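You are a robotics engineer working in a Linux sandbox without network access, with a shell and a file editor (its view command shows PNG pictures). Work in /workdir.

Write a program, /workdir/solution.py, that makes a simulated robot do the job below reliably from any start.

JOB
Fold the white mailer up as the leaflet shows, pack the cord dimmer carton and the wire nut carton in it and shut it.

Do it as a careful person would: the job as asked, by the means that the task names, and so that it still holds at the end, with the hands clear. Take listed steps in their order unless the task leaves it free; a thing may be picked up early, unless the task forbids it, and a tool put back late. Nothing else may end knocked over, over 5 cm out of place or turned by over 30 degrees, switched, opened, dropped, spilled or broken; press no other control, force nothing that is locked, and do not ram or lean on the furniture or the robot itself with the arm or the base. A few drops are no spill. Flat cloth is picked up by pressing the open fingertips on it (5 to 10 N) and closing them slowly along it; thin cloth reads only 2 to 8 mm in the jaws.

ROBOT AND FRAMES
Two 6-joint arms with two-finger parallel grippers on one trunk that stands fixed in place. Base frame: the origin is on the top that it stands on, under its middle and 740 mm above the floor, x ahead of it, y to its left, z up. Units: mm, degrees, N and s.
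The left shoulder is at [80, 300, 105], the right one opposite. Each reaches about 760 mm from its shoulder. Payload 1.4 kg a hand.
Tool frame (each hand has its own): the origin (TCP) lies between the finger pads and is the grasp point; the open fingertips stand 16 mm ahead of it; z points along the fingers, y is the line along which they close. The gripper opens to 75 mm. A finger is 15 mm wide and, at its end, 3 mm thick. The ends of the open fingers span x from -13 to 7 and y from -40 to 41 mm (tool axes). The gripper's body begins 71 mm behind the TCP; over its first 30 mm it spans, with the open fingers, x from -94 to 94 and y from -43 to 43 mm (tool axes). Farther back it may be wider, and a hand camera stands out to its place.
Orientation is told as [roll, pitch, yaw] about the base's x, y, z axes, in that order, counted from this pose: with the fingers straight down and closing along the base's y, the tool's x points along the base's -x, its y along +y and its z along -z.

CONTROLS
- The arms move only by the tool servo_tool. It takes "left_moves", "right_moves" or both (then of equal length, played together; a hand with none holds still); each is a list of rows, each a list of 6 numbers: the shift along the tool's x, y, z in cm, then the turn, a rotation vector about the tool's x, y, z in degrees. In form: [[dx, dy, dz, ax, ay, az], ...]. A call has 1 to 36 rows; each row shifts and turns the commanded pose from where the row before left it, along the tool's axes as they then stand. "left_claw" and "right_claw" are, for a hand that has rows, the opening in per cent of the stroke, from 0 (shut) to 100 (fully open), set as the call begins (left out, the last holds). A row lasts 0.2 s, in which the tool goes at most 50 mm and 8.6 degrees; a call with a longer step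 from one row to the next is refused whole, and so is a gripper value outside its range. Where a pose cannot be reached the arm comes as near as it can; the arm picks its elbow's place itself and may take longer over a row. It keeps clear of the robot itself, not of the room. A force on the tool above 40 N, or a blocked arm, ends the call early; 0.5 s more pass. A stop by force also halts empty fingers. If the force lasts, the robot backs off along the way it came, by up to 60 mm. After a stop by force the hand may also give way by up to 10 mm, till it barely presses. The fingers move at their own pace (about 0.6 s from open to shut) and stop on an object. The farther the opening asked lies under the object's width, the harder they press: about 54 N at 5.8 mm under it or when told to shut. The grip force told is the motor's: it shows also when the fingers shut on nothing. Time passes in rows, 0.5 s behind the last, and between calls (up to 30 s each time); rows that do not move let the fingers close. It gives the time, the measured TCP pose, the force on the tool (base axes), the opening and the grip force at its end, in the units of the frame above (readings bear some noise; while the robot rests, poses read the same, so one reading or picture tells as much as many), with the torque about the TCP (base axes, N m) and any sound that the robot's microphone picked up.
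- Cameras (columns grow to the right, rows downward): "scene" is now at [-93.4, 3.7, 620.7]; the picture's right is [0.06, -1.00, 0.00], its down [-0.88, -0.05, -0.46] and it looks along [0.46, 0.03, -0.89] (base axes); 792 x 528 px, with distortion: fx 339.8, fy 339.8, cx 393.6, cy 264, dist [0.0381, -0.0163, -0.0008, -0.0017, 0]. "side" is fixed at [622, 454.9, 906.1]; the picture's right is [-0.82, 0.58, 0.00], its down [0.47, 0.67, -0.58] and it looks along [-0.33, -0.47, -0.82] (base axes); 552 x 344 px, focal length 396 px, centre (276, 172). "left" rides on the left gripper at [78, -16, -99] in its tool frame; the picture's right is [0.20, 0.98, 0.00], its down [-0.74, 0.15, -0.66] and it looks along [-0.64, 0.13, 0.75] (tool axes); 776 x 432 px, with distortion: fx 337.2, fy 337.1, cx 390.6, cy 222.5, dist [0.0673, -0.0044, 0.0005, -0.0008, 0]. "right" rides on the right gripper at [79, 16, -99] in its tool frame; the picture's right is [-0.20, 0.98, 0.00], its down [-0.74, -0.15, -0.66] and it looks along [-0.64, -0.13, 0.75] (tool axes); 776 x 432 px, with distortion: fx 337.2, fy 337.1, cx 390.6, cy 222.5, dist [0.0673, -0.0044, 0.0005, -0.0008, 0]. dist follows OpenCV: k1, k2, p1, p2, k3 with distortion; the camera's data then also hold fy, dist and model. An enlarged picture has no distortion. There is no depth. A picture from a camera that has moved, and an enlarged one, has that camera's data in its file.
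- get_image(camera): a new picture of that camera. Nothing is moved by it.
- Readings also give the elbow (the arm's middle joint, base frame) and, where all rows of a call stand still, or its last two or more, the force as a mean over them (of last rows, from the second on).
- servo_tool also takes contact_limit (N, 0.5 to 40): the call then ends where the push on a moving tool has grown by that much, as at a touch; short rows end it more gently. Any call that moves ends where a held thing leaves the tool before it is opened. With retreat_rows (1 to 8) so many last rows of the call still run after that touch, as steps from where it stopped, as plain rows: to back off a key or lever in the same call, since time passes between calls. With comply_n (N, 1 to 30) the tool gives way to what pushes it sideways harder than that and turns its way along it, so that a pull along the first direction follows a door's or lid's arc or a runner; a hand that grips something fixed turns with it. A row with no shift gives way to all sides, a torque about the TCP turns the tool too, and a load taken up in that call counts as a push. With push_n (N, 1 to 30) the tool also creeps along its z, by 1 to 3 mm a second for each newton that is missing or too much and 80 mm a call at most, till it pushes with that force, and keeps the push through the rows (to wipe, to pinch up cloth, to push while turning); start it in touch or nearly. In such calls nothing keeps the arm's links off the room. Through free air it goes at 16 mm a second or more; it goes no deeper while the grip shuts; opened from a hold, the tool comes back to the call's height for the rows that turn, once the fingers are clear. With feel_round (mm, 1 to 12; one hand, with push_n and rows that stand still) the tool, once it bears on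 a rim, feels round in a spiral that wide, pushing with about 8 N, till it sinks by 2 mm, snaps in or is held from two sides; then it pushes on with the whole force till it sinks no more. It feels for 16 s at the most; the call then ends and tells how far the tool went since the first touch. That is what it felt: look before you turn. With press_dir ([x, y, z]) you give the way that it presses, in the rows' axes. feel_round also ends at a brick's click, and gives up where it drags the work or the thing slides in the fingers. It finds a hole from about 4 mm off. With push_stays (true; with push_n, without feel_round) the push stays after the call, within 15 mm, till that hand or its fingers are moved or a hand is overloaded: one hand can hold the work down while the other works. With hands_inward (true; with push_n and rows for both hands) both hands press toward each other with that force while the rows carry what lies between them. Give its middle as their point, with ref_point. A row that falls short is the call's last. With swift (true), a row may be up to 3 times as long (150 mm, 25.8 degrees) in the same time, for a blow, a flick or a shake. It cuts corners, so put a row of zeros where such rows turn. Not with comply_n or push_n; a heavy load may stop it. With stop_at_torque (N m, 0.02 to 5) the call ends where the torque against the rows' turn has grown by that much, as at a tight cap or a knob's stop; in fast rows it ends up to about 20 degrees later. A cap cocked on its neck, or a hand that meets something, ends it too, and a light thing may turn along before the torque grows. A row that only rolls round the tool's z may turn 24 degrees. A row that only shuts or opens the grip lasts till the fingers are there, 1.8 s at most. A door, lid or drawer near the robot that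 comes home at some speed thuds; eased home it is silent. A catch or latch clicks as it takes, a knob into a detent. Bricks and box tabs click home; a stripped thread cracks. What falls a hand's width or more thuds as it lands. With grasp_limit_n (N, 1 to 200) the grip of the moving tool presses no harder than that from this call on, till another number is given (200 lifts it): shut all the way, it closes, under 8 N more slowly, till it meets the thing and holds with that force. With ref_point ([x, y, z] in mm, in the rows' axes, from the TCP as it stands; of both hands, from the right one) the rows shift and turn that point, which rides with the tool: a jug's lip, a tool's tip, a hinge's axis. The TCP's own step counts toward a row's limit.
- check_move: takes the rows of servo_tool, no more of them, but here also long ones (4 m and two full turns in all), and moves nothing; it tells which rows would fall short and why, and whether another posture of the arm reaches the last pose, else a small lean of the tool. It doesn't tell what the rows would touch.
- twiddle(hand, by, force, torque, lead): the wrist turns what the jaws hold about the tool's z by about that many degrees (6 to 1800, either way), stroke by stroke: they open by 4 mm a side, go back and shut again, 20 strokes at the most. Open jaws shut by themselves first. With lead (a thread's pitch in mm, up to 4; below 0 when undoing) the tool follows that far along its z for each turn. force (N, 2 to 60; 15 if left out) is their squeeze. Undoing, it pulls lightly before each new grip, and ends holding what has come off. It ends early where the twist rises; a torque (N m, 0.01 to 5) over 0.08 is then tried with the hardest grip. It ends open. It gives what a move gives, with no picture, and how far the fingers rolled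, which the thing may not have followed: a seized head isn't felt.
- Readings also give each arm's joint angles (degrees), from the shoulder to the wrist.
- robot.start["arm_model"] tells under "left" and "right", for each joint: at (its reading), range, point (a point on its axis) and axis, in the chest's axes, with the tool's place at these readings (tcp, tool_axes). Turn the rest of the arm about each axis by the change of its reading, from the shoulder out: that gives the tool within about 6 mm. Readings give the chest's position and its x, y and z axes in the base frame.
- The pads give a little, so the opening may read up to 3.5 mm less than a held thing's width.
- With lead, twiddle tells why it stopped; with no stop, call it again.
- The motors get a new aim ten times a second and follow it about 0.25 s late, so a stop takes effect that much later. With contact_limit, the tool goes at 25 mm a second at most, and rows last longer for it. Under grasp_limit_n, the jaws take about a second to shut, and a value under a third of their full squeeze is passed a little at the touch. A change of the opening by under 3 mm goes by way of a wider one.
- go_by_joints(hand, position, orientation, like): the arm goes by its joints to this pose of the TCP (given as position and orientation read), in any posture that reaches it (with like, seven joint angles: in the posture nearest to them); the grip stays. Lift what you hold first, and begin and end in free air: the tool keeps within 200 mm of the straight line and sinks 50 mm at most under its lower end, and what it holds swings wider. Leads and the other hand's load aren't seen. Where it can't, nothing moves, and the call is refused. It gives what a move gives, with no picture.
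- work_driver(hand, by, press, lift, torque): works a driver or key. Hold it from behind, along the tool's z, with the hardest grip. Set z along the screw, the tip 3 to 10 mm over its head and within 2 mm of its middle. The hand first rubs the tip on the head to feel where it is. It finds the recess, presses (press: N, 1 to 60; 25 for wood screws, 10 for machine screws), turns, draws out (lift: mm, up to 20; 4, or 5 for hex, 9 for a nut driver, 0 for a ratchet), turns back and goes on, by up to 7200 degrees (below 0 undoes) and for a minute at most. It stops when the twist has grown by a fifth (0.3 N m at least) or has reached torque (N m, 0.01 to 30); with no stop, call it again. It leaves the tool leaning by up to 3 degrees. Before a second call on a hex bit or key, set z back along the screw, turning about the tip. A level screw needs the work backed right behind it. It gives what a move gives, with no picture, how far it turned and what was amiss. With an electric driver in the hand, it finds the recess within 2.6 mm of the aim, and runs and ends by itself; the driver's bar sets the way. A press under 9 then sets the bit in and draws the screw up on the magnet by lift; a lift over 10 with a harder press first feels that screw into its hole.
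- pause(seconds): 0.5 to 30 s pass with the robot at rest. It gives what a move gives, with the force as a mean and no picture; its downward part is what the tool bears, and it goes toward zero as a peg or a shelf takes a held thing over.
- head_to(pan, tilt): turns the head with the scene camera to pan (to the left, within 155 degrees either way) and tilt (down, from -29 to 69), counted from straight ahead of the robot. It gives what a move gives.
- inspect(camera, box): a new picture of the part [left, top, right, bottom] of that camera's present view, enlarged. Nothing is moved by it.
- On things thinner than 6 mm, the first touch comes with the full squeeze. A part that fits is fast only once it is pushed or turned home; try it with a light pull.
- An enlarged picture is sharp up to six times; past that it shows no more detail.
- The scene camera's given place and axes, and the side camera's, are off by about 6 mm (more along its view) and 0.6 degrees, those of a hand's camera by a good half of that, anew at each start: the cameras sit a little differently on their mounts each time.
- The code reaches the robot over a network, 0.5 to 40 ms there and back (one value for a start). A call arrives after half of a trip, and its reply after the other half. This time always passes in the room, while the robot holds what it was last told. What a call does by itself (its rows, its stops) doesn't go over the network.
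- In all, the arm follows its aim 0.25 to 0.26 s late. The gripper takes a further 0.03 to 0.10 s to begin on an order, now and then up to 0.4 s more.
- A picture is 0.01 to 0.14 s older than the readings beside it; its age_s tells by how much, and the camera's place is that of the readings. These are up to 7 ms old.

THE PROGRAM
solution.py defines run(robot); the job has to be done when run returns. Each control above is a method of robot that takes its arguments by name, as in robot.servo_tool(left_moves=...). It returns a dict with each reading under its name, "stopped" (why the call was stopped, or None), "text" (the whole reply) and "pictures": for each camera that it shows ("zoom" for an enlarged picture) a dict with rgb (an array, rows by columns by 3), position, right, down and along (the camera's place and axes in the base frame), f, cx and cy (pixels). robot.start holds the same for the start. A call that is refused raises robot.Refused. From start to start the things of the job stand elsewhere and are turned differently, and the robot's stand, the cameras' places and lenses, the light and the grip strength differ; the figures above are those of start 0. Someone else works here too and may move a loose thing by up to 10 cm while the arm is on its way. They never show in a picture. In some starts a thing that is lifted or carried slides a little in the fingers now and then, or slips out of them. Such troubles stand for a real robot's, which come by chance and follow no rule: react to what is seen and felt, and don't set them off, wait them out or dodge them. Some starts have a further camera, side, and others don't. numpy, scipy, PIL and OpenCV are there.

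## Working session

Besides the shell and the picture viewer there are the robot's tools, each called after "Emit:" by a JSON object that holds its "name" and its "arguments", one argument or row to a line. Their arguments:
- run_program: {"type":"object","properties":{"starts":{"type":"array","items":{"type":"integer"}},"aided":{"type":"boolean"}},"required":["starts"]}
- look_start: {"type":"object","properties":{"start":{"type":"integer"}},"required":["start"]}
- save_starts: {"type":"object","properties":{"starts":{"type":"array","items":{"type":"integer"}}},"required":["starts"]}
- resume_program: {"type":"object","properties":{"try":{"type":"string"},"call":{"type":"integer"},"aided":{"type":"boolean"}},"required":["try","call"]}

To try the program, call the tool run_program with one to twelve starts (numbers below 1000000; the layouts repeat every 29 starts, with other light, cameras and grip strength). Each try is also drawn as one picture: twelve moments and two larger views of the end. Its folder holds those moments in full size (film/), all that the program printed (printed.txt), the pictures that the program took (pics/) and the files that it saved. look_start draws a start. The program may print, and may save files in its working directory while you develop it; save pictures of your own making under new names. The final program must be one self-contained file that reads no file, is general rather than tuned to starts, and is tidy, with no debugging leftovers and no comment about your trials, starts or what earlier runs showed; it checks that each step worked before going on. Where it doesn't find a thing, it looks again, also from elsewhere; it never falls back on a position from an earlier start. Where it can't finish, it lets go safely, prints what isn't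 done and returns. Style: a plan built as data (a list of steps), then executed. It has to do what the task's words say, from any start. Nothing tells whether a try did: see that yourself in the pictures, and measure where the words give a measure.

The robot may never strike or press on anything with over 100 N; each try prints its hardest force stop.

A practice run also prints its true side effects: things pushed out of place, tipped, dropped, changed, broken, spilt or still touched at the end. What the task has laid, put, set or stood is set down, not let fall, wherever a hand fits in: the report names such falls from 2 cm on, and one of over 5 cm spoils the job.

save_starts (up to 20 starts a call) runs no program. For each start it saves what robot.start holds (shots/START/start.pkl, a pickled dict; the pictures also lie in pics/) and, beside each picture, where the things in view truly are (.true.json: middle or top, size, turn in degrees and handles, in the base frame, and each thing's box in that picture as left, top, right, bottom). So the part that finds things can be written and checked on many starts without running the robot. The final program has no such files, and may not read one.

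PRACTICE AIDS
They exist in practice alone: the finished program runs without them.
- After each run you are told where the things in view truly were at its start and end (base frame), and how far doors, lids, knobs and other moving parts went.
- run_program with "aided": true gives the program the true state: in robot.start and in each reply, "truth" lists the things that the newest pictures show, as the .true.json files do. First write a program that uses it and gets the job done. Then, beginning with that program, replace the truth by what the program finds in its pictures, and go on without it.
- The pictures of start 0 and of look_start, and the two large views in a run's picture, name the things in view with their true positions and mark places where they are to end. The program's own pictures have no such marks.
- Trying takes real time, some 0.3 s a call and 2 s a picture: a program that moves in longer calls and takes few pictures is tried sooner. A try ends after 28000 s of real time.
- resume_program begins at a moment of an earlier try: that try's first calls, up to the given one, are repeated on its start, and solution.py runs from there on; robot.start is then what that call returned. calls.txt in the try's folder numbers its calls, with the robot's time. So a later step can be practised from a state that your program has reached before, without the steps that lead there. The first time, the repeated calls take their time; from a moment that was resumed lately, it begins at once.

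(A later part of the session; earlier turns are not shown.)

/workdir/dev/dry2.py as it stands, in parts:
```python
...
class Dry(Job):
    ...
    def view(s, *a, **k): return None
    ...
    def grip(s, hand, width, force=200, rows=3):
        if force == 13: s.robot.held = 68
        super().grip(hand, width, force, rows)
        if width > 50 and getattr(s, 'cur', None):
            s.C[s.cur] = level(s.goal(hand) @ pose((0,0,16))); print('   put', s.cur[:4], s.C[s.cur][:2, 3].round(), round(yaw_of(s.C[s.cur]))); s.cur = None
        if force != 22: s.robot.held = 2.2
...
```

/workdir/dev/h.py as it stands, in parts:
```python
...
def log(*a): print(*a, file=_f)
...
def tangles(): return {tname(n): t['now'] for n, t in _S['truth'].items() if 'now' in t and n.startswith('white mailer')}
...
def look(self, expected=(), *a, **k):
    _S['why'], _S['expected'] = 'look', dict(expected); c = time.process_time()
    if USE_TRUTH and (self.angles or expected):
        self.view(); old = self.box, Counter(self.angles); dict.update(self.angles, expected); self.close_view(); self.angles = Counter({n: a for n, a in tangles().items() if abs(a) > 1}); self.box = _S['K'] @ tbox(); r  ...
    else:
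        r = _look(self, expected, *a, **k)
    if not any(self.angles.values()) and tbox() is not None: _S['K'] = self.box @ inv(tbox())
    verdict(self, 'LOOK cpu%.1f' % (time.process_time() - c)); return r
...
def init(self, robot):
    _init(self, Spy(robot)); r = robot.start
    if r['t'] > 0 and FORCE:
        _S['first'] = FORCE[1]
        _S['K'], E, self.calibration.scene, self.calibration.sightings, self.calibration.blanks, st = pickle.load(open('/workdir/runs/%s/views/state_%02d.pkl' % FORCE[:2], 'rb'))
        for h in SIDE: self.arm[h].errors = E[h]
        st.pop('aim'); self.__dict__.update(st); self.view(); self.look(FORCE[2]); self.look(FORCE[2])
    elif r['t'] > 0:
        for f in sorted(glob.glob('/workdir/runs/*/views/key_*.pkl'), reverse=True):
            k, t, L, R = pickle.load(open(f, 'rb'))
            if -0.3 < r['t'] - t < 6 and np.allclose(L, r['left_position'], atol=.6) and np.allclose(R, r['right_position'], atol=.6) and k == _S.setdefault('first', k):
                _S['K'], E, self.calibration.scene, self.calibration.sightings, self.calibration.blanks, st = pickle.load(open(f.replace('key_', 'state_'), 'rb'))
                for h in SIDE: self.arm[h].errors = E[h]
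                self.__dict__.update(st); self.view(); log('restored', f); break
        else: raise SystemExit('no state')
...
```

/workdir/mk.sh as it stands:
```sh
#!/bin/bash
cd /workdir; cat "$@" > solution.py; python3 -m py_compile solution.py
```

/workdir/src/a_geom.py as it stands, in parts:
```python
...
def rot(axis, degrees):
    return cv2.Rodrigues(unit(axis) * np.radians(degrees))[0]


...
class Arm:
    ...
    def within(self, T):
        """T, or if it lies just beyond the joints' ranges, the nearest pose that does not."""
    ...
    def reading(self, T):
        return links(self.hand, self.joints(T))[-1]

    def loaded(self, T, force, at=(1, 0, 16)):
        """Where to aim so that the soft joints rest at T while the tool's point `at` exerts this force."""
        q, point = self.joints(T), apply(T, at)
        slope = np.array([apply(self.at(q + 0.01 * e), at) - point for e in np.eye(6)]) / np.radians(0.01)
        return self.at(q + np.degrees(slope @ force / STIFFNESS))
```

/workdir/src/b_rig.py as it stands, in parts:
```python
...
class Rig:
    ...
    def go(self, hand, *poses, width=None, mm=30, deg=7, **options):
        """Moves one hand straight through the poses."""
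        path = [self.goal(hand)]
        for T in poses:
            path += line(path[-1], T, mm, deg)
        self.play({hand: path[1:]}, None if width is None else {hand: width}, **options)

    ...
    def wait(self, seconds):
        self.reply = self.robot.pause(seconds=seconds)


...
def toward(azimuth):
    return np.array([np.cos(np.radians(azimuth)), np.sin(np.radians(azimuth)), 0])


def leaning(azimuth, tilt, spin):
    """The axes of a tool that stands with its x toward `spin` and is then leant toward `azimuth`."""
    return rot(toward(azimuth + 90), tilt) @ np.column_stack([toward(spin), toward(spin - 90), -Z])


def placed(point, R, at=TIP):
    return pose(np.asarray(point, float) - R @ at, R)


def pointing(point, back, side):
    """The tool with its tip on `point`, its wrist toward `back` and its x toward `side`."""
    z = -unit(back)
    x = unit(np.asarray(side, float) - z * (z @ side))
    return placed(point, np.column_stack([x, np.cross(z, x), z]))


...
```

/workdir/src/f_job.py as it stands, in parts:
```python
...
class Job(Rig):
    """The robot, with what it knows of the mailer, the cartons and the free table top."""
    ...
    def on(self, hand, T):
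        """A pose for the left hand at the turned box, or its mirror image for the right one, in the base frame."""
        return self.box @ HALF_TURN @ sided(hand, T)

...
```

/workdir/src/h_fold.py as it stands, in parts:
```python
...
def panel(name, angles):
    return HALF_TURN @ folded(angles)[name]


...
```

```bash
cd /workdir; for r in 071_start35 072_start72; do awk '/^STEP 10/,/^STEP 15/' runs/$r/log.txt | cut -c1-210 | grep -v "job.go(other\|park" ; done; grep -n "^27[5-9]\|^28[0-2]" runs/072_start76/calls.txt | cut -c1-150
```

```text
STEP 10 stand the front wall upright t=317.9
 321.7 job.reach({other: backed(hold, 70), ha l [ 84 -35  96] lag[-1  0  1] F2 w0.0 r [ -1 204  69] lag[-1  0  0] F1 w66.3 M(272 -2 2 -180 t0) fr=71 ba=70
 327.3 job.go('left', at(first, 18), *[at(a)  l [ 18 -34  37] lag[6 0 2] F5 w0.0 M(272 -2 2 -180 t0) fr=136
 328.1 job.go('left', job.arm['left'].loaded( l [ 14 -35  33] lag[11 -1  5] F17 w0.0 M(272 -2 2 -180 t0) rifrea=-5 fr=140 lefrea=-5
 328.8 job.go('left', job.arm['left'].loaded( l [ 12 -35  29] lag[12 -1  7] F25 w0.0 M(272 -2 2 -180 t0) rifrea=-12 fr=144 lefrea=-12
 340.3 job.wait(11)                           M(272 -2 2 -181 t0) rifrea=-42 fr=152 lefrea=-42
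 342.8 job.go('left', *[at(a) for a in np.lin l [ 68 -34 103] lag[0 1 1] F1 w0.0 M(272 -2 2 -181 t0) rifrea=-20 fr=90 lefrea=-20
  LOOK cpu1.5 box(264.2 -0.3 179.7) err(-0.9 -0.8 0.1) 
STEP 11 fold the left back ear in t=346.6
 351.3 job.reach({other: backed(hold, 70), ha l [ -73 -173   49] lag[ 0 -1  1] F1 w0.0 r [ -1 205  70] lag[-1  1  1] F1 w66.3 M(272 -2 2 -181 t0) rifrea=-20 fr=90 ba=70 lefrea=-20
 355.0 job.go(hand, at(first, 24))            l [ -75 -124   17] lag[ 1 -1  3] F1 w0.0 M(272 -2 2 -181 t0) 
 361.2 job.go(hand, *[at(a) for a in np.linsp l [-35 -59  28] lag[ 0 -2  0] F2 w0.0 M(272 -2 2 -181 t0) lebaea=150
 370.7 job.wait(9)                            M(273 -2 2 -181 t0) 
 372.8 job.go(hand, *[at(a) for a in np.linsp l [-26 -69  30] lag[0 0 0] F1 w0.0 M(273 -2 2 -181 t0) lebaea=126
 373.9 job.go(hand, raised(at(110), 75))      l [-26 -70 103] lag[-1  0 -2] F1 w0.0 M(273 -2 2 -181 t0) ba=67 lebaea=89
  LOOK cpu1.2 box(264.7 -0.2 179.6) err(-0.3 -0.8 -0.0) 
STEP 12 fold the left front ear in t=377.3
 382.8 job.reach({other: backed(hold, 70), ha l [  67 -123   95] lag[-2  1  1] F1 w48.3 r [ -1 205  69] lag[-1  1  0] F1 w66.3 M(273 -2 2 -181 t0) rifrea=-20 fr=90 ba=67 lefrea=-20 lebaea=89
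 386.6 job.go(hand, at(first))                l [  64 -116   35] lag[-2  0  0] F1 w48.3 M(273 -2 2 -181 t0) 
 388.7 job.play({hand: [at(a) for a in np.lin l [  49 -118   36] lag[ 5 -2  0] F2 w2.1 M(267 -2 3 -179 t0) fr=86 lefrea=20
 392.6 job.play({hand: [at(a) for a in np.lin l [ 41 -54  38] lag[3 3 1] F3 w2.1 M(268 -2 6 -179 t0) riou=-4 lefrea=149
 401.1 job.wait(8)                            M(268 -2 6 -179 t0) 
 402.9 job.go(hand, *[at(a) for a in np.linsp l [ 26 -69  38] lag[2 2 0] F2 w2.1 M(268 -2 5 -180 t0) lefrea=116
 404.0 release(job, hand, 26)                 l [ 25 -70  38] lag[1 1 0] F2 w26.1 M(268 -2 2 -180 t0) lefrea=100
 404.9 release(job, hand, 26)                 l [ 23 -66  97] lag[ 1  1 -1] F2 w26.1 M(268 -2 2 -180 t0) lefrea=88
  LOOK cpu1.4 box(260.1 0.1 -179.2) err(-0.8 -1.2 0.1) 
STEP 13 fold the right back ear in t=408.4
 413.0 job.reach({other: backed(hold, 70), ha l [  -1 -204   70] lag[-1  0  1] F2 w66.1 r [-74 172  48] lag[ 0 -1  0] F1 w0.0 M(268 -2 2 -180 t0) rifrea=-20 fr=85 ba=68 lefrea=88 lebaea=88
 416.8 job.go(hand, at(first, 24))            r [-76 123  15] lag[1 0 1] F1 w0.0 M(268 -2 2 -180 t0) 
 423.0 job.go(hand, *[at(a) for a in np.linsp r [-36  59  28] lag[ 0  2 -1] F2 w0.0 M(268 -2 2 -180 t0) ribaea=151 ba=72
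 432.5 job.wait(9)                            M(268 -1 2 -180 t0) 
 434.6 job.go(hand, *[at(a) for a in np.linsp r [-26  71  30] lag[ 1  1 -1] F1 w0.0 M(268 -1 2 -180 t0) ribaea=125 ba=69
 435.7 job.go(hand, raised(at(110), 75))      r [-29  69 106] lag[-2  0  0] F1 w0.0 M(268 -1 2 -180 t0) ribaea=90
  LOOK cpu1.3 box(260.0 0.0 -179.2) err(-0.7 -0.2 0.2) 
STEP 14 fold the right front ear in t=439.1
 444.7 job.reach({other: backed(hold, 70), ha l [  -1 -203   70] lag[-1  1  2] F1 w66.1 r [ 69 124  94] lag[-1  0  0] F1 w47.9 M(268 -1 2 -180 t0) rifrea=-20 fr=85 ribaea=90 ba=68 lefrea=88 lebaea=88
 448.4 job.go(hand, at(first))                r [ 68 114  35] lag[ 1 -1  1] F1 w47.9 M(268 -1 2 -180 t0) 
 450.7 job.play({hand: [at(a) for a in np.lin r [ 49 115  37] lag[ 4 -2  1] F3 w1.9 M(263 -1 4 -181 t0) rifrea=20
 454.6 job.play({hand: [at(a) for a in np.lin r [42 57 36] lag[ 4  1 -1] F2 w1.9 M(264 -1 3 -181 t1) rifrea=149
 463.1 job.wait(8)                            M(264 -1 3 -180 t1) 
 464.9 job.go(hand, *[at(a) for a in np.linsp r [29 71 38] lag[4 0 0] F2 w1.9 M(264 -1 4 -180 t0) rifrea=116
 466.0 release(job, hand, 26)                 r [27 71 38] lag[2 0 0] F1 w25.9 M(264 -1 2 -180 t0) rifrea=101
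 467.3 release(job, hand, 26)                 r [25 67 98] lag[2 0 0] F2 w25.9 M(264 -1 2 -180 t0) rifrea=88
  LOOK cpu1.4 box(256.4 0.3 179.9) err(-1.1 -0.5 -0.8) 
STEP 15 roll the left side wall in t=470.6
STEP 10 stand the front wall upright t=308.2
 312.1 job.reach({other: backed(hold, 70), ha l [ 86 -36  94] lag[ 0 -2 -1] F2 w0.0 r [  4 204  69] lag[4 0 0] F1 w66.2 M(288 -3 2 -181 t0) fr=70 ba=69
 317.5 job.go('left', at(first, 18), *[at(a)  l [ 19 -38  35] lag[ 7 -4  0] F5 w0.0 M(288 -3 2 -181 t0) fr=136
 318.2 job.go('left', job.arm['left'].loaded( l [ 16 -39  31] lag[13 -5  3] F17 w0.0 M(288 -3 2 -181 t0) rifrea=-5 fr=140 lefrea=-5
 318.9 job.go('left', job.arm['left'].loaded( l [ 14 -39  28] lag[13 -5  6] F27 w0.0 M(288 -3 2 -181 t0) rifrea=-11 fr=144 lefrea=-11
 330.4 job.wait(11)                           M(289 -3 2 -181 t0) rifrea=-43 fr=152 lefrea=-43
 333.0 job.go('left', *[at(a) for a in np.lin l [ 68 -36 102] lag[ 1 -1  0] F1 w0.0 M(289 -3 2 -181 t0) rifrea=-20 fr=90 lefrea=-20
  LOOK cpu1.4 box(286.9 0.2 179.3) err(0.7 0.5 -0.4) 
STEP 11 fold the left back ear in t=336.5
 341.1 job.reach({other: backed(hold, 70), ha l [ -73 -174   47] lag[ 0 -2  0] F1 w0.0 r [  2 203  69] lag[ 2 -1  0] F1 w66.2 M(289 -3 2 -181 t0) rifrea=-20 fr=90 lefrea=-20 ba=69
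 344.7 job.go(hand, at(first, 24))            l [ -78 -125   15] lag[-2 -2  1] F1 w0.0 M(289 -3 2 -181 t0) 
 350.8 job.go(hand, *[at(a) for a in np.linsp l [-34 -62  28] lag[ 1 -5 -1] F3 w0.0 M(289 -3 2 -181 t0) lebaea=145
 360.3 job.wait(9)                            M(289 -3 2 -181 t0) 
 362.4 job.go(hand, *[at(a) for a in np.linsp l [-25 -74  29] lag[ 1 -4 -1] F2 w0.0 M(289 -3 2 -181 t0) lebaea=120
 363.6 job.go(hand, raised(at(110), 75))      l [-25 -73 105] lag[ 1 -3 -1] F1 w0.0 M(289 -3 2 -181 t0) lebaea=86
  LOOK cpu1.1 box(287.1 0.2 179.3) err(0.5 0.4 -0.4) 
STEP 12 fold the left front ear in t=366.9
 372.3 job.reach({other: backed(hold, 70), ha l [  68 -126   93] lag[-1 -3 -1] F1 w47.7 r [  2 204  68] lag[ 2  0 -1] F1 w66.2 M(289 -3 2 -181 t0) rifrea=-20 fr=90 lefrea=-20 ba=68 lebaea=86
 376.1 job.go(hand, at(first), at(max(first,  l [  47 -120   35] lag[-1 -2 -1] F1 w47.7 M(289 -3 2 -181 t0) 
 377.2 job.play({hand: [at(max(first, 18))] * l [  44 -120   35] lag[-1 -3 -1] F2 w1.9 M(288 -3 2 -181 t0) fr=85 lefrea=18
 381.2 job.play({hand: [at(a) for a in np.lin l [ 36 -55  36] lag[-2  2  0] F1 w1.9 M(288 -3 3 -181 t1) riou=-3 lefrea=148
 389.7 job.wait(8)                            M(288 -3 3 -181 t1) 
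 391.4 job.go(hand, *[at(a) for a in np.linsp l [ 22 -70  37] lag[-3  1 -1] F3 w1.9 M(288 -3 2 -181 t0) lefrea=115
 392.5 release(job, hand, 26)                 l [ 23 -71  38] lag[-1  0  0] F1 w25.9 M(288 -3 2 -181 t0) lefrea=100
 393.5 release(job, hand, 26)                 l [ 24 -70  99] lag[ 2 -3  1] F1 w25.9 M(288 -3 2 -181 t0) lefrea=88
  LOOK cpu1.4 box(286.6 0.4 179.4) err(-0.1 0.2 -0.3) 
STEP 13 fold the right back ear in t=396.8
 401.4 job.reach({other: backed(hold, 70), ha l [  -1 -207   69] lag[-1 -3  1] F1 w65.9 r [-72 173  46] lag[ 2  0 -2] F2 w0.0 M(288 -3 2 -181 t0) rifrea=-20 fr=83 lefrea=88 ba=68 lebaea=86
 405.1 job.go(hand, at(first, 24))            r [-74 121  12] lag[ 2 -2 -2] F1 w0.0 M(288 -3 2 -181 t0) 
 411.3 job.go(hand, *[at(a) for a in np.linsp r [-34  59  27] lag[ 2  3 -2] F1 w0.0 M(288 -3 2 -181 t0) ribaea=150 ba=72
 420.8 job.wait(9)                            M(288 -3 2 -181 t0) 
 422.9 job.go(hand, *[at(a) for a in np.linsp r [-24  70  29] lag[ 2  1 -2] F1 w0.0 M(288 -3 2 -181 t0) ribaea=125 ba=69
 424.1 job.go(hand, raised(at(110), 75))      r [-26  69 105] lag[ 1 -1 -1] F1 w0.0 M(288 -3 2 -181 t0) ribaea=89
  LOOK cpu1.2 box(286.3 0.2 179.4) err(0.2 0.4 -0.3) 
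STEP 14 fold the right front ear in t=427.4
 432.9 job.reach({other: backed(hold, 70), ha l [   1 -206   68] lag[ 1 -2 -1] F1 w65.9 r [ 74 123  92] lag[ 1 -1 -1] F1 w47.4 M(288 -3 2 -181 t0) rifrea=-20 fr=83 lefrea=88 ribaea=89 ba=68 lebaea=86
 436.8 job.go(hand, at(first), at(max(first,  r [ 52 118  34] lag[ 3  1 -2] F1 w47.4 M(288 -3 2 -181 t0) 
 437.9 job.play({hand: [at(max(first, 18))] * r [ 48 118  35] lag[ 3  1 -2] F1 w1.9 M(286 -3 2 -182 t0) rifrea=18
 441.8 job.play({hand: [at(a) for a in np.lin r [40 55 35] lag[ 1 -2 -2] F2 w1.9 M(286 -3 2 -182 t0) rifrea=149
 450.3 job.wait(8)                            M(286 -3 2 -182 t0) 
 452.1 job.go(hand, *[at(a) for a in np.linsp r [26 69 37] lag[ 0 -2 -2] F1 w1.9 M(286 -3 2 -182 t0) rifrea=116
 453.2 release(job, hand, 26)                 r [27 70 37] lag[ 0 -1 -2] F2 w25.9 M(286 -3 2 -182 t0) rifrea=101
 454.1 release(job, hand, 26)                 r [27 67 97] lag[ 1 -1 -2] F1 w25.9 M(286 -3 2 -182 t0) rifrea=88
  LOOK cpu1.6 box(283.8 -0.0 178.7) err(0.7 0.7 -0.0) 
STEP 15 roll the left side wall in t=457.5
275:275 519.1 s servo_tool
276:276 520.8 s servo_tool
277:277 521.7 s servo_tool
278:278 523.0 s servo_tool
279:279 523.9 s servo_tool
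280:280 525.2 s servo_tool
281:281 526.4 s servo_tool
282:282 527.5 s servo_tool
```

```bash
cd /workdir; cat dev/ed.py; python3 - <<'E'
s=open('dev/h.py').read()
s=s.replace("self.view(); self.look(FORCE[2]); self.look(FORCE[2])","self.view()\n        if FORCE[2] is not None: self.look(FORCE[2]); self.look(FORCE[2])")
open('dev/h.py','w').write(s)
E
cat > /tmp/x1.py <<'E'
FORCE = ('072_start76', 16, None)
def run(robot):
    job = Job(robot); hand, other = 'right', 'left'
    def worker(out, z, lean_out, lean_in, x, width=0):
        return job.on(hand, placed((x, out, z), rot(X, -lean_out) @ leaning(180, lean_in, 180), (1, -width / 2, 16)))
    def holder(angle):
        return job.on(other, panel('back', {'back': angle}) @ pointing((-156.5, -66, 1.5), toward(250), toward(340)))
    for h, T in ((hand, worker(80, 21, 0, 39, 9, 10)), (other, job.arm[other].loaded(holder(91), -12 * Z + 2.5 * job.box[:3, 0]))):
        job.aim[h] = job.arm[h].reading(job.arm[h].within(T))
    def st(t): log('      ', t, job.reply['right_width'], job.reply['right_grasp_force'], tangles().get('right top'), tangles().get('right inner'), job.clicks)
    st('start')
    job.grip(hand, 0, 8, 2); st('ease')
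    job.wait(1); st('wait')
    job.grip(hand, 0, 8, 2); st('ease2')
    job.wait(1); st('wait')
    job.grip(hand, 0); st('full')
    for w in (9.7, 8.3, 0, 8.3, 0, 7.5, 12, 8.3):
        job.grip(hand, w); st('pos %s' % w); job.wait(0.5); st('  wait')
    job.go(hand, worker(80, 10, 0, 39, 9, 10), mm=3); st('slid')
E
./mk.sh src/*.py dev/h.py /tmp/x1.py
```

```text
def sub(f, a, b, n=1):
    s=open(f).read(); assert s.count(a)>=1, (f,a); open(f,'w').write(s.replace(a,b) if n==0 else s.replace(a,b,n))
def cut(f, a, b, new):
    s=open(f).read(); i=s.index(a); j=s.index(b,i) if b else len(s); open(f,'w').write(s[:i]+new+s[j:])
A,B,C,D,E,F,G,H,I,J=['/workdir/src/'+n for n in 'a_geom.py b_rig.py c_card.py d_see.py e_cal.py f_job.py g_ready.py h_fold.py i_shut.py j_plan.py'.split()]
```

Emit:
{"name": "resume_program", "arguments": {
  "try": "072_start76",
  "call": 278,
  "aided": true
}}

```text
start 76: the program ran to its end; ended at 557 s after 23 calls; force stops 0; side effects: pm box lid is still touched; pm box left dust is still touched; pm box right side is still touched; pm box right inner is still touched; picture: runs/073_start76/film.png
truly, at the start (base frame, mm): white mailer middle [217.0, 197.0, 2.0], turned 103.0 degrees; cord dimmer carton middle [206.0, 557.0, 9.0], turned 18.0 degrees; white mailer inside top [213.0, 196.0, 3.0], turned 103.0 degrees; wire nut carton middle [123.0, -123.0, 9.0], turned 1.0 degrees; white mailer right front ear middle [272.0, 320.0, 2.0], turned to -0.0 degrees (shut 90.0, open 0.0); white mailer front wall middle [297.0, 216.0, 2.0], turned to 0.0 degrees (shut 90.0, open 0.0); white mailer left front ear middle [320.0, 111.0, 2.0], turned to -0.0 degrees (shut 90.0, open 0.0); white mailer right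 outer wall middle [190.0, 314.0, 2.0], turned to -0.0 degrees (shut 90.0, open 0.0); white mailer right wall top middle [182.0, 348.0, 2.0], turned to -0.0 degrees (shut 90.0, open 0.0); white mailer right inner wall middle [174.0, 381.0, 2.0], turned to -0.0 degrees (shut 90.0, open 0.0); white mailer left outer wall middle [244.0, 80.0, 2.0], turned to -0.0 degrees (shut 90.0, open 0.0); white mailer right back ear middle [113.0, 284.0, 2.0], turned to 0.0 degrees (shut 90.0, open 0.0); white mailer back wall middle [136.0, 178.0, 2.0], turned to -0.0 degrees (shut 90.0, open 0.0); white mailer left wall top middle [252.0, 46.0, 2.0], turned to -0.0 degrees (shut 90.0, open 0.0); white mailer left inner wall middle [259.0, 13.0, 2.0], turned to -0.0 degrees (shut 90.0, open 0.0); white mailer left back ear middle [161.0, 74.0, 2.0], turned to 0.0 degrees (shut 90.0, open 0.0)
truly, at the end (base frame, mm): white mailer middle [288.0, 1.0, 2.0], turned -92.0 degrees; cord dimmer carton middle [206.0, 557.0, 9.0], turned 18.0 degrees; white mailer inside top [292.0, 0.0, 3.0], turned -92.0 degrees; wire nut carton middle [191.0, -288.0, 9.0], turned -120.0 degrees; white mailer right outer wall middle [286.0, -88.0, 33.0], turned to 89.8 degrees (shut 90.0, open 0.0); white mailer right inner wall middle [286.0, -81.0, 35.0], turned to 99.8 degrees (shut 90.0, open 0.0); white mailer left lid wing middle [340.0, 99.0, 114.0], turned to 0.4 degrees (shut 90.0, open 0.0); white mailer right back ear middle [314.0, -85.0, 31.0], turned to 89.5 degrees (shut 90.0, open 0.0); white mailer right front ear middle [253.0, -84.0, 34.0], turned to 89.5 degrees (shut 90.0, open 0.0); white mailer right wall top middle [286.0, -84.0, 65.0], turned to 80.6 degrees (shut 90.0, open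 0.0); white mailer left wall top middle [290.0, 86.0, 65.0], turned to 90.3 degrees (shut 90.0, open 0.0); white mailer lid middle [338.0, -1.0, 114.0], turned to 1.1 degrees (shut 90.0, open 0.0); white mailer left back ear middle [319.0, 85.0, 31.0], turned to 89.4 degrees (shut 90.0, open 0.0); white mailer left inner wall middle [290.0, 82.0, 34.0], turned to 89.0 degrees (shut 90.0, open 0.0); white mailer left outer wall middle [291.0, 89.0, 33.0], turned to 89.6 degrees (shut 90.0, open 0.0); white mailer back wall middle [339.0, -1.0, 33.0], turned to 90.4 degrees (shut 90.0, open 0.0)
truly, parts that move: white mailer right front ear turns from 90 (shut) to 0 (open) degrees: -0 at the start, -47.3 to 149.1 on the way, 89.5 at the end; white mailer front wall turns from 90 (shut) to 0 (open) degrees: 0 at the start, -26 to 153.4 on the way, 84 at the end; white mailer left front ear turns from 90 (shut) to 0 (open) degrees: -0 at the start, -47.3 to 149 on the way, 89.4 at the end; white mailer right outer wall turns from 90 (shut) to 0 (open) degrees: -0 at the start, -4.6 to 90.4 on the way, 89.8 at the end; white mailer right wall top turns from 90 (shut) to 0 (open) degrees: -0 at the start, -0.9 to 92.4 on the way, 80.6 at the end; white mailer right inner wall turns from 90 (shut) to 0 (open) degrees: -0 at the start, -0.1 to 111.2 on the way, 99.8 at the end; white mailer left outer wall turns from 90 (shut) to 0 (open) degrees: -0 at the start, -1.3 to 90.7 on the way, 89.6 at the end; white mailer right back ear turns from 90 (shut) to 0 (open) degrees: 0 at the start, 0 to 146.9 on the way, 89.5 at the end
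```

```bash
cd /workdir; cut -c1-170 runs/073_start76/log.txt
```

```text
       start 8.6 37.0 68.9 111.2 1
 523.9 job.grip(hand, 0, 8, 2); st('ease')    r [-12  83  24] lag[-3 -2  3] F2 w8.6 M(289 2 2 -182 t0) riin=111 riou=90 ribaea=90 rito=69 rifrea=90 leto=90 lebaea=89 lein
       ease 8.6 36.5 68.9 111.1 1
 525.4 job.wait(1); st('wait')                M(288 2 2 -182 t0) 
       wait 8.6 36.6 69.0 111.0 1
 526.3 job.grip(hand, 0, 8, 2); st('ease2')   r [-12  83  24] lag[-3 -2  3] F2 w8.6 M(288 2 2 -182 t0) 
       ease2 8.6 36.7 69.0 111.0 1
 527.8 job.wait(1); st('wait')                M(288 2 2 -182 t0) 
       wait 8.6 36.5 69.1 111.0 1
 528.9 job.grip(hand, 0); st('full')          r [-12  83  24] lag[-3 -2  3] F1 w8.6 M(288 1 2 -182 t0) 
       full 8.6 36.4 69.1 110.9 1
 530.0 job.grip(hand, w); st('pos %s' % w); j r [-11  83  24] lag[-2 -2  3] F2 w9.9 M(288 1 2 -182 t0) 
       pos 9.7 9.9 3.8 69.2 109.6 1
 531.0 job.grip(hand, w); st('pos %s' % w); j M(288 1 2 -182 t0) 
         wait 9.9 3.7 69.2 109.6 1
 532.3 job.grip(hand, w); st('pos %s' % w); j r [-11  83  24] lag[-2 -2  3] F4 w8.6 M(288 1 2 -182 t0) 
       pos 8.3 8.6 28.1 70.3 109.8 1
 533.4 job.grip(hand, w); st('pos %s' % w); j M(288 1 2 -182 t0) 
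         wait 8.6 28.6 70.3 109.8 1
 539.2 job.grip(hand, w); st('pos %s' % w); j r [-11  83  24] lag[-2 -2  3] F3 w8.6 M(288 1 2 -182 t0) 
       pos 0 8.6 28.1 70.4 109.7 1
 540.2 job.grip(hand, w); st('pos %s' % w); j M(288 1 2 -182 t0) 
         wait 8.6 28.0 70.4 109.7 1
 541.4 job.grip(hand, w); st('pos %s' % w); j r [-11  83  24] lag[-2 -2  3] F3 w8.6 M(288 1 2 -182 t0) 
       pos 8.3 8.6 27.7 70.4 109.7 1
 542.4 job.grip(hand, w); st('pos %s' % w); j M(288 1 2 -182 t0) 
         wait 8.6 28.4 70.4 109.7 1
 548.2 job.grip(hand, w); st('pos %s' % w); j r [-11  84  24] lag[-2 -1  3] F2 w8.6 M(288 1 2 -182 t0) 
       pos 0 8.6 27.6 70.6 109.5 1
 549.2 job.grip(hand, w); st('pos %s' % w); j M(288 1 2 -182 t0) 
         wait 8.6 28.0 70.6 109.5 1
 550.4 job.grip(hand, w); st('pos %s' % w); j r [-11  84  24] lag[-2 -1  3] F3 w8.6 M(288 1 2 -182 t0) 
       pos 7.5 8.6 27.9 70.6 109.5 1
 551.4 job.grip(hand, w); st('pos %s' % w); j M(288 1 2 -182 t0) 
         wait 8.6 28.1 70.6 109.5 1
 552.5 job.grip(hand, w); st('pos %s' % w); j r [-10  83  23] lag[-1 -2  2] F1 w11.9 M(288 1 2 -182 t0) riin=108 rito=72
       pos 12 11.9 0.6 71.5 107.6 1
 553.5 job.grip(hand, w); st('pos %s' % w); j M(288 1 2 -182 t0) 
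         wait 11.6 0.1 71.6 107.4 1
 554.6 job.grip(hand, w); st('pos %s' % w); j r [-9 83 22] lag[ 0 -2  1] F2 w9.2 M(288 1 2 -182 t0) 
       pos 8.3 9.2 9.2 72.5 107.7 1
 555.6 job.grip(hand, w); st('pos %s' % w); j M(288 1 2 -182 t0) 
         wait 9.2 9.5 72.5 107.6 1
   TEXT heard: click
 556.9 job.go(hand, worker(80, 10, 0, 39, 9,  r [-11  85  17] lag[-2  0  7] F15 w9.2 M(288 1 2 -182 t0) riin=100 rito=81 ba=90
       slid 9.2 10.8 80.6 99.8 2
```

```bash
cd /workdir; awk '/^STEP 8/,/^STEP 9/' runs/072_start74/log.txt | cut -c1-220 | head -48
```

```text
STEP 8 raise the front wall and the back wall t=240.9
 245.1 job.reach({'right': raised(hold, 50),  l [115  65  55] lag[-2  0 -1] F1 w30.4 r [-175 -110   54] lag[0 0 1] F1 w10.2 M(280 3 2 30 t0) fr=5
 246.9 job.go_both({'right': raised(hold, 7), l [115  65  20] lag[ 0  0 -1] F1 w30.4 r [-175 -111   11] lag[ 0 -1  1] F1 w10.2 M(280 3 2 30 t0) 
 248.2 job.go_both({'right': job.arm['right'] l [113  65  17] lag[-2  0  1] F4 w30.4 r [-177 -115    1] lag[-4  8  6] F27 w10.2 M(280 3 2 30 t0) 
 249.6 job.go('left', wedge(106, -0.5), mm=5) l [104  62  16] lag[ 7 -3  1] F16 w30.4 M(280 3 2 30 t0) 
 250.9 job.go('left', wall(first), mm=6)      l [83 64 19] lag[ 5 -2 -5] F4 w30.7 M(279 3 7 31 t4) 
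 252.2 pinch(job, 'left', 'front wall')       l [79 65 27] lag[ 1 -1  3] F10 w2.6 M(277 4 2 31 t0) fr=37
 253.9 job.play({'left': [raised(wall(a), -4) l [55 66 39] lag[-2  0  7] F26 w2.6 M(277 4 2 31 t0) fr=77
 255.1 job.go('right', raised(hold, 60))      r [-175 -111   62] lag[ 0 -1 -1] F1 w10.2 M(277 3 2 31 t0) 
 257.5 job.play({'left': [carrying(K, 0, 80)  l [108   2  41] lag[-10   3   1] F5 w2.6 M(307 -1 2 -2 t0) fr=74
 261.3 job.travel({'right': raised(hold, 60)} r [-95 -65  63] lag[-1 -1  0] F1 w0.0 M(307 -1 2 -2 t0) 
 262.5 job.go('right', raised(hold, 10), hold r [-93 -64   5] lag[1 0 2] F8 w0.0 M(307 -1 2 -2 t0) 
 263.6 job.go('right', job.arm['right'].loade r [-96 -67  -1] lag[22 26 24] F23 w0.0 M(307 -1 2 -2 t0) 
 268.0 job.play({'left': [swung(a, 4 + a / 60 l [-112   65  133] lag[  7 -12  10] F15 w2.6 M(230 2 48 0 t116) fr=-22 ba=116
 271.7 job.go('right', hold, backed(hold, 55) r [ -29 -293  151] lag[-2 -1  1] F1 w0.0 M(228 1 46 -1 t121) fr=-28 ba=120
 273.1 job.play({'left': [swung(a, 5, 4, -4)  l [-152   64  104] lag[  7 -14  14] F17 w2.6 M(219 1 36 -1 t139) fr=-25 riou=-4 ba=138
 282.6 job.wait(9)                            M(219 1 36 -1 t139) 
 285.9 job.play({'left': [swung(a, 5, 1, 4) f l [ 22  59 125] lag[  1 -11   6] F8 w2.6 M(295 -7 45 -2 t57) fr=13 ba=65
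 288.3 job.play({'left': [carrying(job.box @  l [58 60 42] lag[12 -7  3] F8 w2.6 M(318 -7 2 -1 t0) fr=82 ba=11
 290.0 job.play({'left': [raised(carrying(job l [39 58 38] lag[ 9 -8  9] F4 w2.6 M(318 -9 2 0 t1) fr=121 li=-3
 297.5 job.wait(7)                            M(318 -8 2 0 t1) 
 299.4 job.go('left', carrying(job.box, 0, 75 l [69 59 41] lag[11 -6  2] F9 w2.6 M(318 -8 2 0 t1) fr=77 ba=22
 300.6 release(job, 'left', 40, 50)           l [58 64 38] lag[ 0 -1  0] F1 w39.7 M(317 -8 12 0 t12) fr=70
 301.5 release(job, 'left', 40, 50)           l [68 91 77] lag[-2  0 -3] F1 w39.7 M(317 -8 12 0 t12) 
 303.7 job.park()                             l [-35 309 148] lag[ 0 -1 -2] F1 w39.7 M(317 -8 12 0 t12) 
 307.0 self.park(45)                          l [-111  459  149] lag[-2 -2 -1] F1 w39.7 r [-105 -437  151] lag[2 0 1] F2 w0.0 M(317 -8 12 0 t12) 
 322.1 self.park()                            l [-35 308 148] lag[ 0 -2 -2] F1 w39.7 r [ -35 -291  151] lag[ 0 -1  1] F1 w0.0 M(317 -8 12 0 t12) 
  SAY raise the front wall and the back wall: the mailer is not seen; trying again
 325.5 self.park(45)                          l [-110  460  149] lag[-1 -1 -1] F1 w39.7 r [-107 -437  151] lag[ 0 -1  1] F1 w0.0 M(317 -8 12 0 t12) 
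  EXC Trouble('the mailer is not seen') 
  SAY Stopped: the mailer is not seen.
Not done: raise the front wall and the back wall; turn the box round; stand the front wall upright; fold the left back ear in; fold the left front ear in; fold the right back ear in; fold the right front ear in; roll the
```

```bash
cd /workdir; python3 - <<'E'
s=open('/tmp/x1.py').read()
i=s.index("    job.grip(hand, 0, 8, 2); st('ease')")
s=s[:i]+'''    for wide, w, lim in ((13,0,8),(13,8.3,200),(12,8.3,200),(13,0,8),(13,0,6),(13,0,10),(13,8.3,8),(12,8.3,200),(13,8.8,200),(13,7.8,200),(13,0,8)):
        job.grip(hand, wide, 200, 2); st('wide %s' % wide)
        job.grip(hand, w, lim, 2); st('  close %s %s' % (w, lim))
        job.grip(hand, 14, 200, 1); job.grip(hand, 0, 200, 1); st('full')
    job.grip(hand, 13, 200, 2); job.grip(hand, 0, 8, 2); st('last')
    job.go(hand, worker(80, 10, 0, 39, 9, 10), mm=3); st('slid')
'''
open('/tmp/x2.py','w').write(s)
E
./mk.sh src/*.py dev/h.py /tmp/x2.py
```

```text
(no output)
```

Emit:
{"name": "resume_program", "arguments": {
  "try": "072_start76",
  "call": 278,
  "aided": true
}}

```text
start 76: the program ran to its end; ended at 578 s after 48 calls; force stops 0; side effects: pm box lid is still touched; pm box left dust is still touched; pm box right side is still touched; pm box right inner is still touched; picture: runs/074_start76/film.png
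truly, at the start (base frame, mm): white mailer middle [217.0, 197.0, 2.0], turned 103.0 degrees; cord dimmer carton middle [206.0, 557.0, 9.0], turned 18.0 degrees; white mailer inside top [213.0, 196.0, 3.0], turned 103.0 degrees; wire nut carton middle [123.0, -123.0, 9.0], turned 1.0 degrees; white mailer right front ear middle [272.0, 320.0, 2.0], turned to -0.0 degrees (shut 90.0, open 0.0); white mailer front wall middle [297.0, 216.0, 2.0], turned to 0.0 degrees (shut 90.0, open 0.0); white mailer left front ear middle [320.0, 111.0, 2.0], turned to -0.0 degrees (shut 90.0, open 0.0); white mailer right outer wall middle [190.0, 314.0, 2.0], turned to -0.0 degrees (shut 90.0, open 0.0); white mailer right wall top middle [182.0, 348.0, 2.0], turned to -0.0 degrees (shut 90.0, open 0.0); white mailer right inner wall middle [174.0, 381.0, 2.0], turned to -0.0 degrees (shut 90.0, open 0.0); white mailer left outer wall middle [244.0, 80.0, 2.0], turned to -0.0 degrees (shut 90.0, open 0.0); white mailer right back ear middle [113.0, 284.0, 2.0], turned to 0.0 degrees (shut 90.0, open 0.0); white mailer back wall middle [136.0, 178.0, 2.0], turned to -0.0 degrees (shut 90.0, open 0.0); white mailer left wall top middle [252.0, 46.0, 2.0], turned to -0.0 degrees (shut 90.0, open 0.0); white mailer left inner wall middle [259.0, 13.0, 2.0], turned to -0.0 degrees (shut 90.0, open 0.0); white mailer left back ear middle [161.0, 74.0, 2.0], turned to 0.0 degrees (shut 90.0, open 0.0)
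truly, at the end (base frame, mm): white mailer middle [285.0, 0.0, 2.0], turned -92.0 degrees; cord dimmer carton middle [206.0, 557.0, 9.0], turned 18.0 degrees; white mailer inside top [289.0, 0.0, 3.0], turned -92.0 degrees; wire nut carton middle [191.0, -288.0, 9.0], turned -120.0 degrees; white mailer right outer wall middle [282.0, -89.0, 33.0], turned to 90.0 degrees (shut 90.0, open 0.0); white mailer right inner wall middle [282.0, -82.0, 36.0], turned to 109.0 degrees (shut 90.0, open 0.0); white mailer left lid wing middle [340.0, 98.0, 114.0], turned to -0.1 degrees (shut 90.0, open 0.0); white mailer right wall top middle [282.0, -85.0, 66.0], turned to 71.1 degrees (shut 90.0, open 0.0); white mailer right front ear middle [250.0, -84.0, 34.0], turned to 89.5 degrees (shut 90.0, open 0.0); white mailer left wall top middle [288.0, 85.0, 65.0], turned to 89.7 degrees (shut 90.0, open 0.0); white mailer lid middle [336.0, -2.0, 114.0], turned to 2.6 degrees (shut 90.0, open 0.0); white mailer left inner wall middle [288.0, 81.0, 34.0], turned to 89.6 degrees (shut 90.0, open 0.0); white mailer left outer wall middle [288.0, 88.0, 33.0], turned to 89.5 degrees (shut 90.0, open 0.0); white mailer right lid wing middle [333.0, -102.0, 114.0], turned to 0.7 degrees (shut 90.0, open 0.0); white mailer back wall middle [337.0, -2.0, 33.0], turned to 88.8 degrees (shut 90.0, open 0.0); white mailer front wall middle [230.0, 1.0, 33.0], turned to 83.6 degrees (shut 90.0, open 0.0)
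truly, parts that move: white mailer right front ear turns from 90 (shut) to 0 (open) degrees: -0 at the start, -0 to 89.5 on the way, 89.5 at the end; white mailer front wall turns from 90 (shut) to 0 (open) degrees: 0 at the start, 0 to 84 on the way, 83.6 at the end; white mailer left front ear turns from 90 (shut) to 0 (open) degrees: -0 at the start, -0 to -0 on the way, -0 at the end; white mailer right outer wall turns from 90 (shut) to 0 (open) degrees: -0 at the start, -0 to 90 on the way, 90 at the end; white mailer right wall top turns from 90 (shut) to 0 (open) degrees: -0 at the start, -0 to 71.1 on the way, 71.1 at the end; white mailer right inner wall turns from 90 (shut) to 0 (open) degrees: -0 at the start, -0 to 112 on the way, 109 at the end; white mailer left outer wall turns from 90 (shut) to 0 (open) degrees: -0 at the start, -0 to 89.6 on the way, 89.5 at the end; white mailer right back ear turns from 90 (shut) to 0 (open) degrees: 0 at the start, 0 to 0 on the way, 0 at the end
```

```bash
cd /workdir; grep "^     " runs/074_start76/log.txt | cut -c1-100; grep TEXT runs/074_start76/log.txt; tail -3 runs/074_start76/log.txt | cut -c1-150
```

```text
       start 8.6 37.0 68.9 111.2 1
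       wide 13 12.5 0.6 69.7 107.4 1
         close 0 8 9.2 9.3 68.3 111.7 1
       full 8.2 57.2 68.5 111.5 1
       wide 13 13.5 0.1 70.1 105.3 1
         close 8.3 200 8.6 31.5 69.2 110.8 1
       full 8.2 58.2 68.8 111.3 1
       wide 12 10.6 2.2 69.4 108.9 1
         close 8.3 200 8.9 21.3 69.6 110.4 1
       full 8.2 58.0 68.8 111.2 1
       wide 13 12.9 0.5 69.6 107.0 1
         close 0 8 9.2 8.3 69.3 110.7 1
       full 8.2 58.6 68.1 112.0 1
       wide 13 12.5 0.2 69.5 108.3 1
         close 0 6 8.6 25.1 68.7 111.3 1
       full 8.2 57.8 69.0 111.1 1
       wide 13 13.5 0.3 69.5 107.5 1
         close 0 10 8.6 35.0 70.0 110.1 1
       full 8.2 57.7 70.1 110.0 1
       wide 13 13.5 0.2 69.6 109.0 1
         close 8.3 8 8.6 35.5 69.9 110.2 1
       full 8.2 57.9 70.3 109.8 1
       wide 12 10.6 1.8 69.4 109.0 1
         close 8.3 200 8.9 22.9 69.8 110.3 1
       full 8.2 58.5 69.1 111.0 1
       wide 13 13.5 0.1 70.2 105.1 1
         close 8.8 200 8.9 12.0 68.9 111.2 1
       full 8.6 28.3 68.6 111.5 1
       wide 13 12.9 1.0 69.6 106.5 1
         close 7.8 200 8.9 18.7 68.5 111.6 1
       full 8.2 57.9 68.5 111.5 1
       wide 13 13.5 0.5 70.0 105.8 1
         close 0 8 8.6 34.6 70.2 109.9 1
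       full 8.2 57.8 70.0 110.1 1
       last 8.6 37.3 70.8 109.3 1
       slid 8.6 37.2 71.1 109.0 1
       last 8.6 37.3 70.8 109.3 1
 578.1 job.go(hand, worker(80, 10, 0, 39, 9,  r [-9 86 17] lag[0 1 7] F25 w8.6 M(285 0 2 -182 t0) 
       slid 8.6 37.2 71.1 109.0 1
```

```bash
cd /workdir; ls runs/072_start74/film runs/072_start74/pics | tail -32; for r in 072_start73 072_start76 072_start72 072_start71 071_start35; do awk '/^STEP 8/,/^STEP 9/' runs/$r/log.txt | grep "carrying\|swung" | cut -c1-170| head -5; echo; done
```

```text
207_zoom.json
207_zoom.png
209_scene.json
209_scene.png
210_zoom.json
210_zoom.png
211_scene.json
211_scene.png
212_zoom.json
212_zoom.png
213_scene.json
213_scene.png
214_zoom.json
214_zoom.png
215_scene.json
215_scene.png
217_zoom.json
217_zoom.png
219_scene.json
219_scene.png
220_zoom.json
220_zoom.png
221_scene.json
221_scene.png
222_zoom.json
222_zoom.png
223_scene.json
223_scene.png
224_zoom.json
224_zoom.png
225_scene.json
225_scene.png
 212.4 job.play({'left': [carrying(K, 0, 80)  l [114  -4  41] lag[-5  2  2] F3 w2.6 M(321 -4 2 -3 t1) fr=76
 222.7 job.play({'left': [swung(a, 4 + a / 60 l [-107   65  135] lag[ 12 -12  12] F15 w2.6 M(247 1 50 -1 t111) fr=-13 ba=110
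 227.7 job.play({'left': [swung(a, 5, 4, -4)  l [-151   65  103] lag[  7 -13  12] F14 w2.6 M(232 0 36 -2 t138) riou=-4 ba=138
 240.6 job.play({'left': [swung(a, 5, 1, 4) f l [ 24  63 124] lag[ 3 -8  4] F3 w2.6 M(309 -6 44 -3 t54) fr=17 ba=69
 242.9 job.play({'left': [carrying(job.box @  l [40 62 41] lag[-1 -2  2] F3 w2.6 M(309 -9 2 0 t0) fr=77

 231.0 job.play({'left': [carrying(K, 0, 80)  l [115  -1  41] lag[-6  2  2] F1 w2.6 M(316 -2 2 -3 t0) 
 241.2 job.play({'left': [swung(a, 4 + a / 60 l [-105   66  135] lag[ 13 -12  12] F17 w2.6 M(245 4 51 -1 t109) fr=-11 ba=109
 246.2 job.play({'left': [swung(a, 5, 4, -4)  l [-152   67  103] lag[  5 -12  12] F17 w2.6 M(226 4 36 -3 t139) fr=-24 riou=-4 ba=138
 259.0 job.play({'left': [swung(a, 5, 1, 4) f l [ 22  64 122] lag[ 1 -8  3] F2 w2.6 M(301 -4 43 -3 t53) fr=18 ba=69
 261.3 job.play({'left': [carrying(job.box @  l [39 63 41] lag[-1 -3  2] F5 w2.6 M(305 -7 2 0 t0) fr=78

 234.6 job.play({'left': [carrying(K, 0, 80)  l [115   1  42] lag[-4  3  3] F1 w2.6 M(314 -6 2 -4 t1) 
 244.8 job.play({'left': [swung(a, 4 + a / 60 l [-94  67 137] lag[ 25 -11  15] F19 w2.6 M(249 0 52 -1 t100) fr=3 ba=100
 249.8 job.play({'left': [swung(a, 5, 4, -4)  l [-153   67  103] lag[  5 -13  12] F15 w2.6 M(223 -1 36 -4 t138) fr=-24 riou=-4 ba=138
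 262.7 job.play({'left': [swung(a, 5, 1, 4) f l [ 23  65 123] lag[ 2 -7  4] F1 w2.6 M(301 -8 44 -4 t54) fr=17 ba=69
 265.0 job.play({'left': [carrying(job.box @  l [39 63 41] lag[-1 -2  3] F2 w2.6 M(301 -12 2 0 t0) fr=77

 224.4 job.play({'left': [carrying(K, 0, 80)  l [116  -5  40] lag[-4  1  1] F3 w2.7 M(315 -9 2 -3 t0) 
 234.7 job.play({'left': [swung(a, 4 + a / 60 l [-102   66  137] lag[ 16 -11  14] F15 w2.7 M(244 -4 51 -1 t108) fr=-9 ba=108
 240.0 job.play({'left': [swung(a, 5, 4, -4)  l [-150   66  103] lag[  7 -11  12] F14 w2.7 M(225 -4 36 -3 t138) riou=-4 fr=-23 ba=138
 252.9 job.play({'left': [swung(a, 5, 1, 4) f l [ 25  63 124] lag[ 2 -7  5] F3 w2.7 M(303 -11 44 -3 t55) fr=16 ba=69
 255.2 job.play({'left': [carrying(job.box @  l [40 64 41] lag[ 0 -1  2] F2 w2.7 M(303 -11 2 0 t0) fr=78

 243.7 job.play({'left': [carrying(K, 0, 80)  l [115  -2  43] lag[-4  1  4] F2 w2.5 M(321 -8 3 -4 t1) fr=75
 253.9 job.play({'left': [swung(a, 4 + a / 60 l [-112   65  133] lag[  6 -10  10] F12 w2.5 M(243 -3 48 -1 t116) fr=-22 ba=116
 259.0 job.play({'left': [swung(a, 5, 4, -4)  l [-151   64  104] lag[  6 -12  12] F13 w2.5 M(232 -3 36 -3 t138) riou=-4 ba=138
 271.9 job.play({'left': [swung(a, 5, 1, 4) f l [ 25  62 124] lag[ 3 -7  4] F2 w2.5 M(310 -10 44 -3 t55) fr=17 ba=69
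 274.2 job.play({'left': [carrying(job.box @  l [39 61 43] lag[-1 -3  3] F2 w2.5 M(309 -13 2 0 t1) fr=77
```

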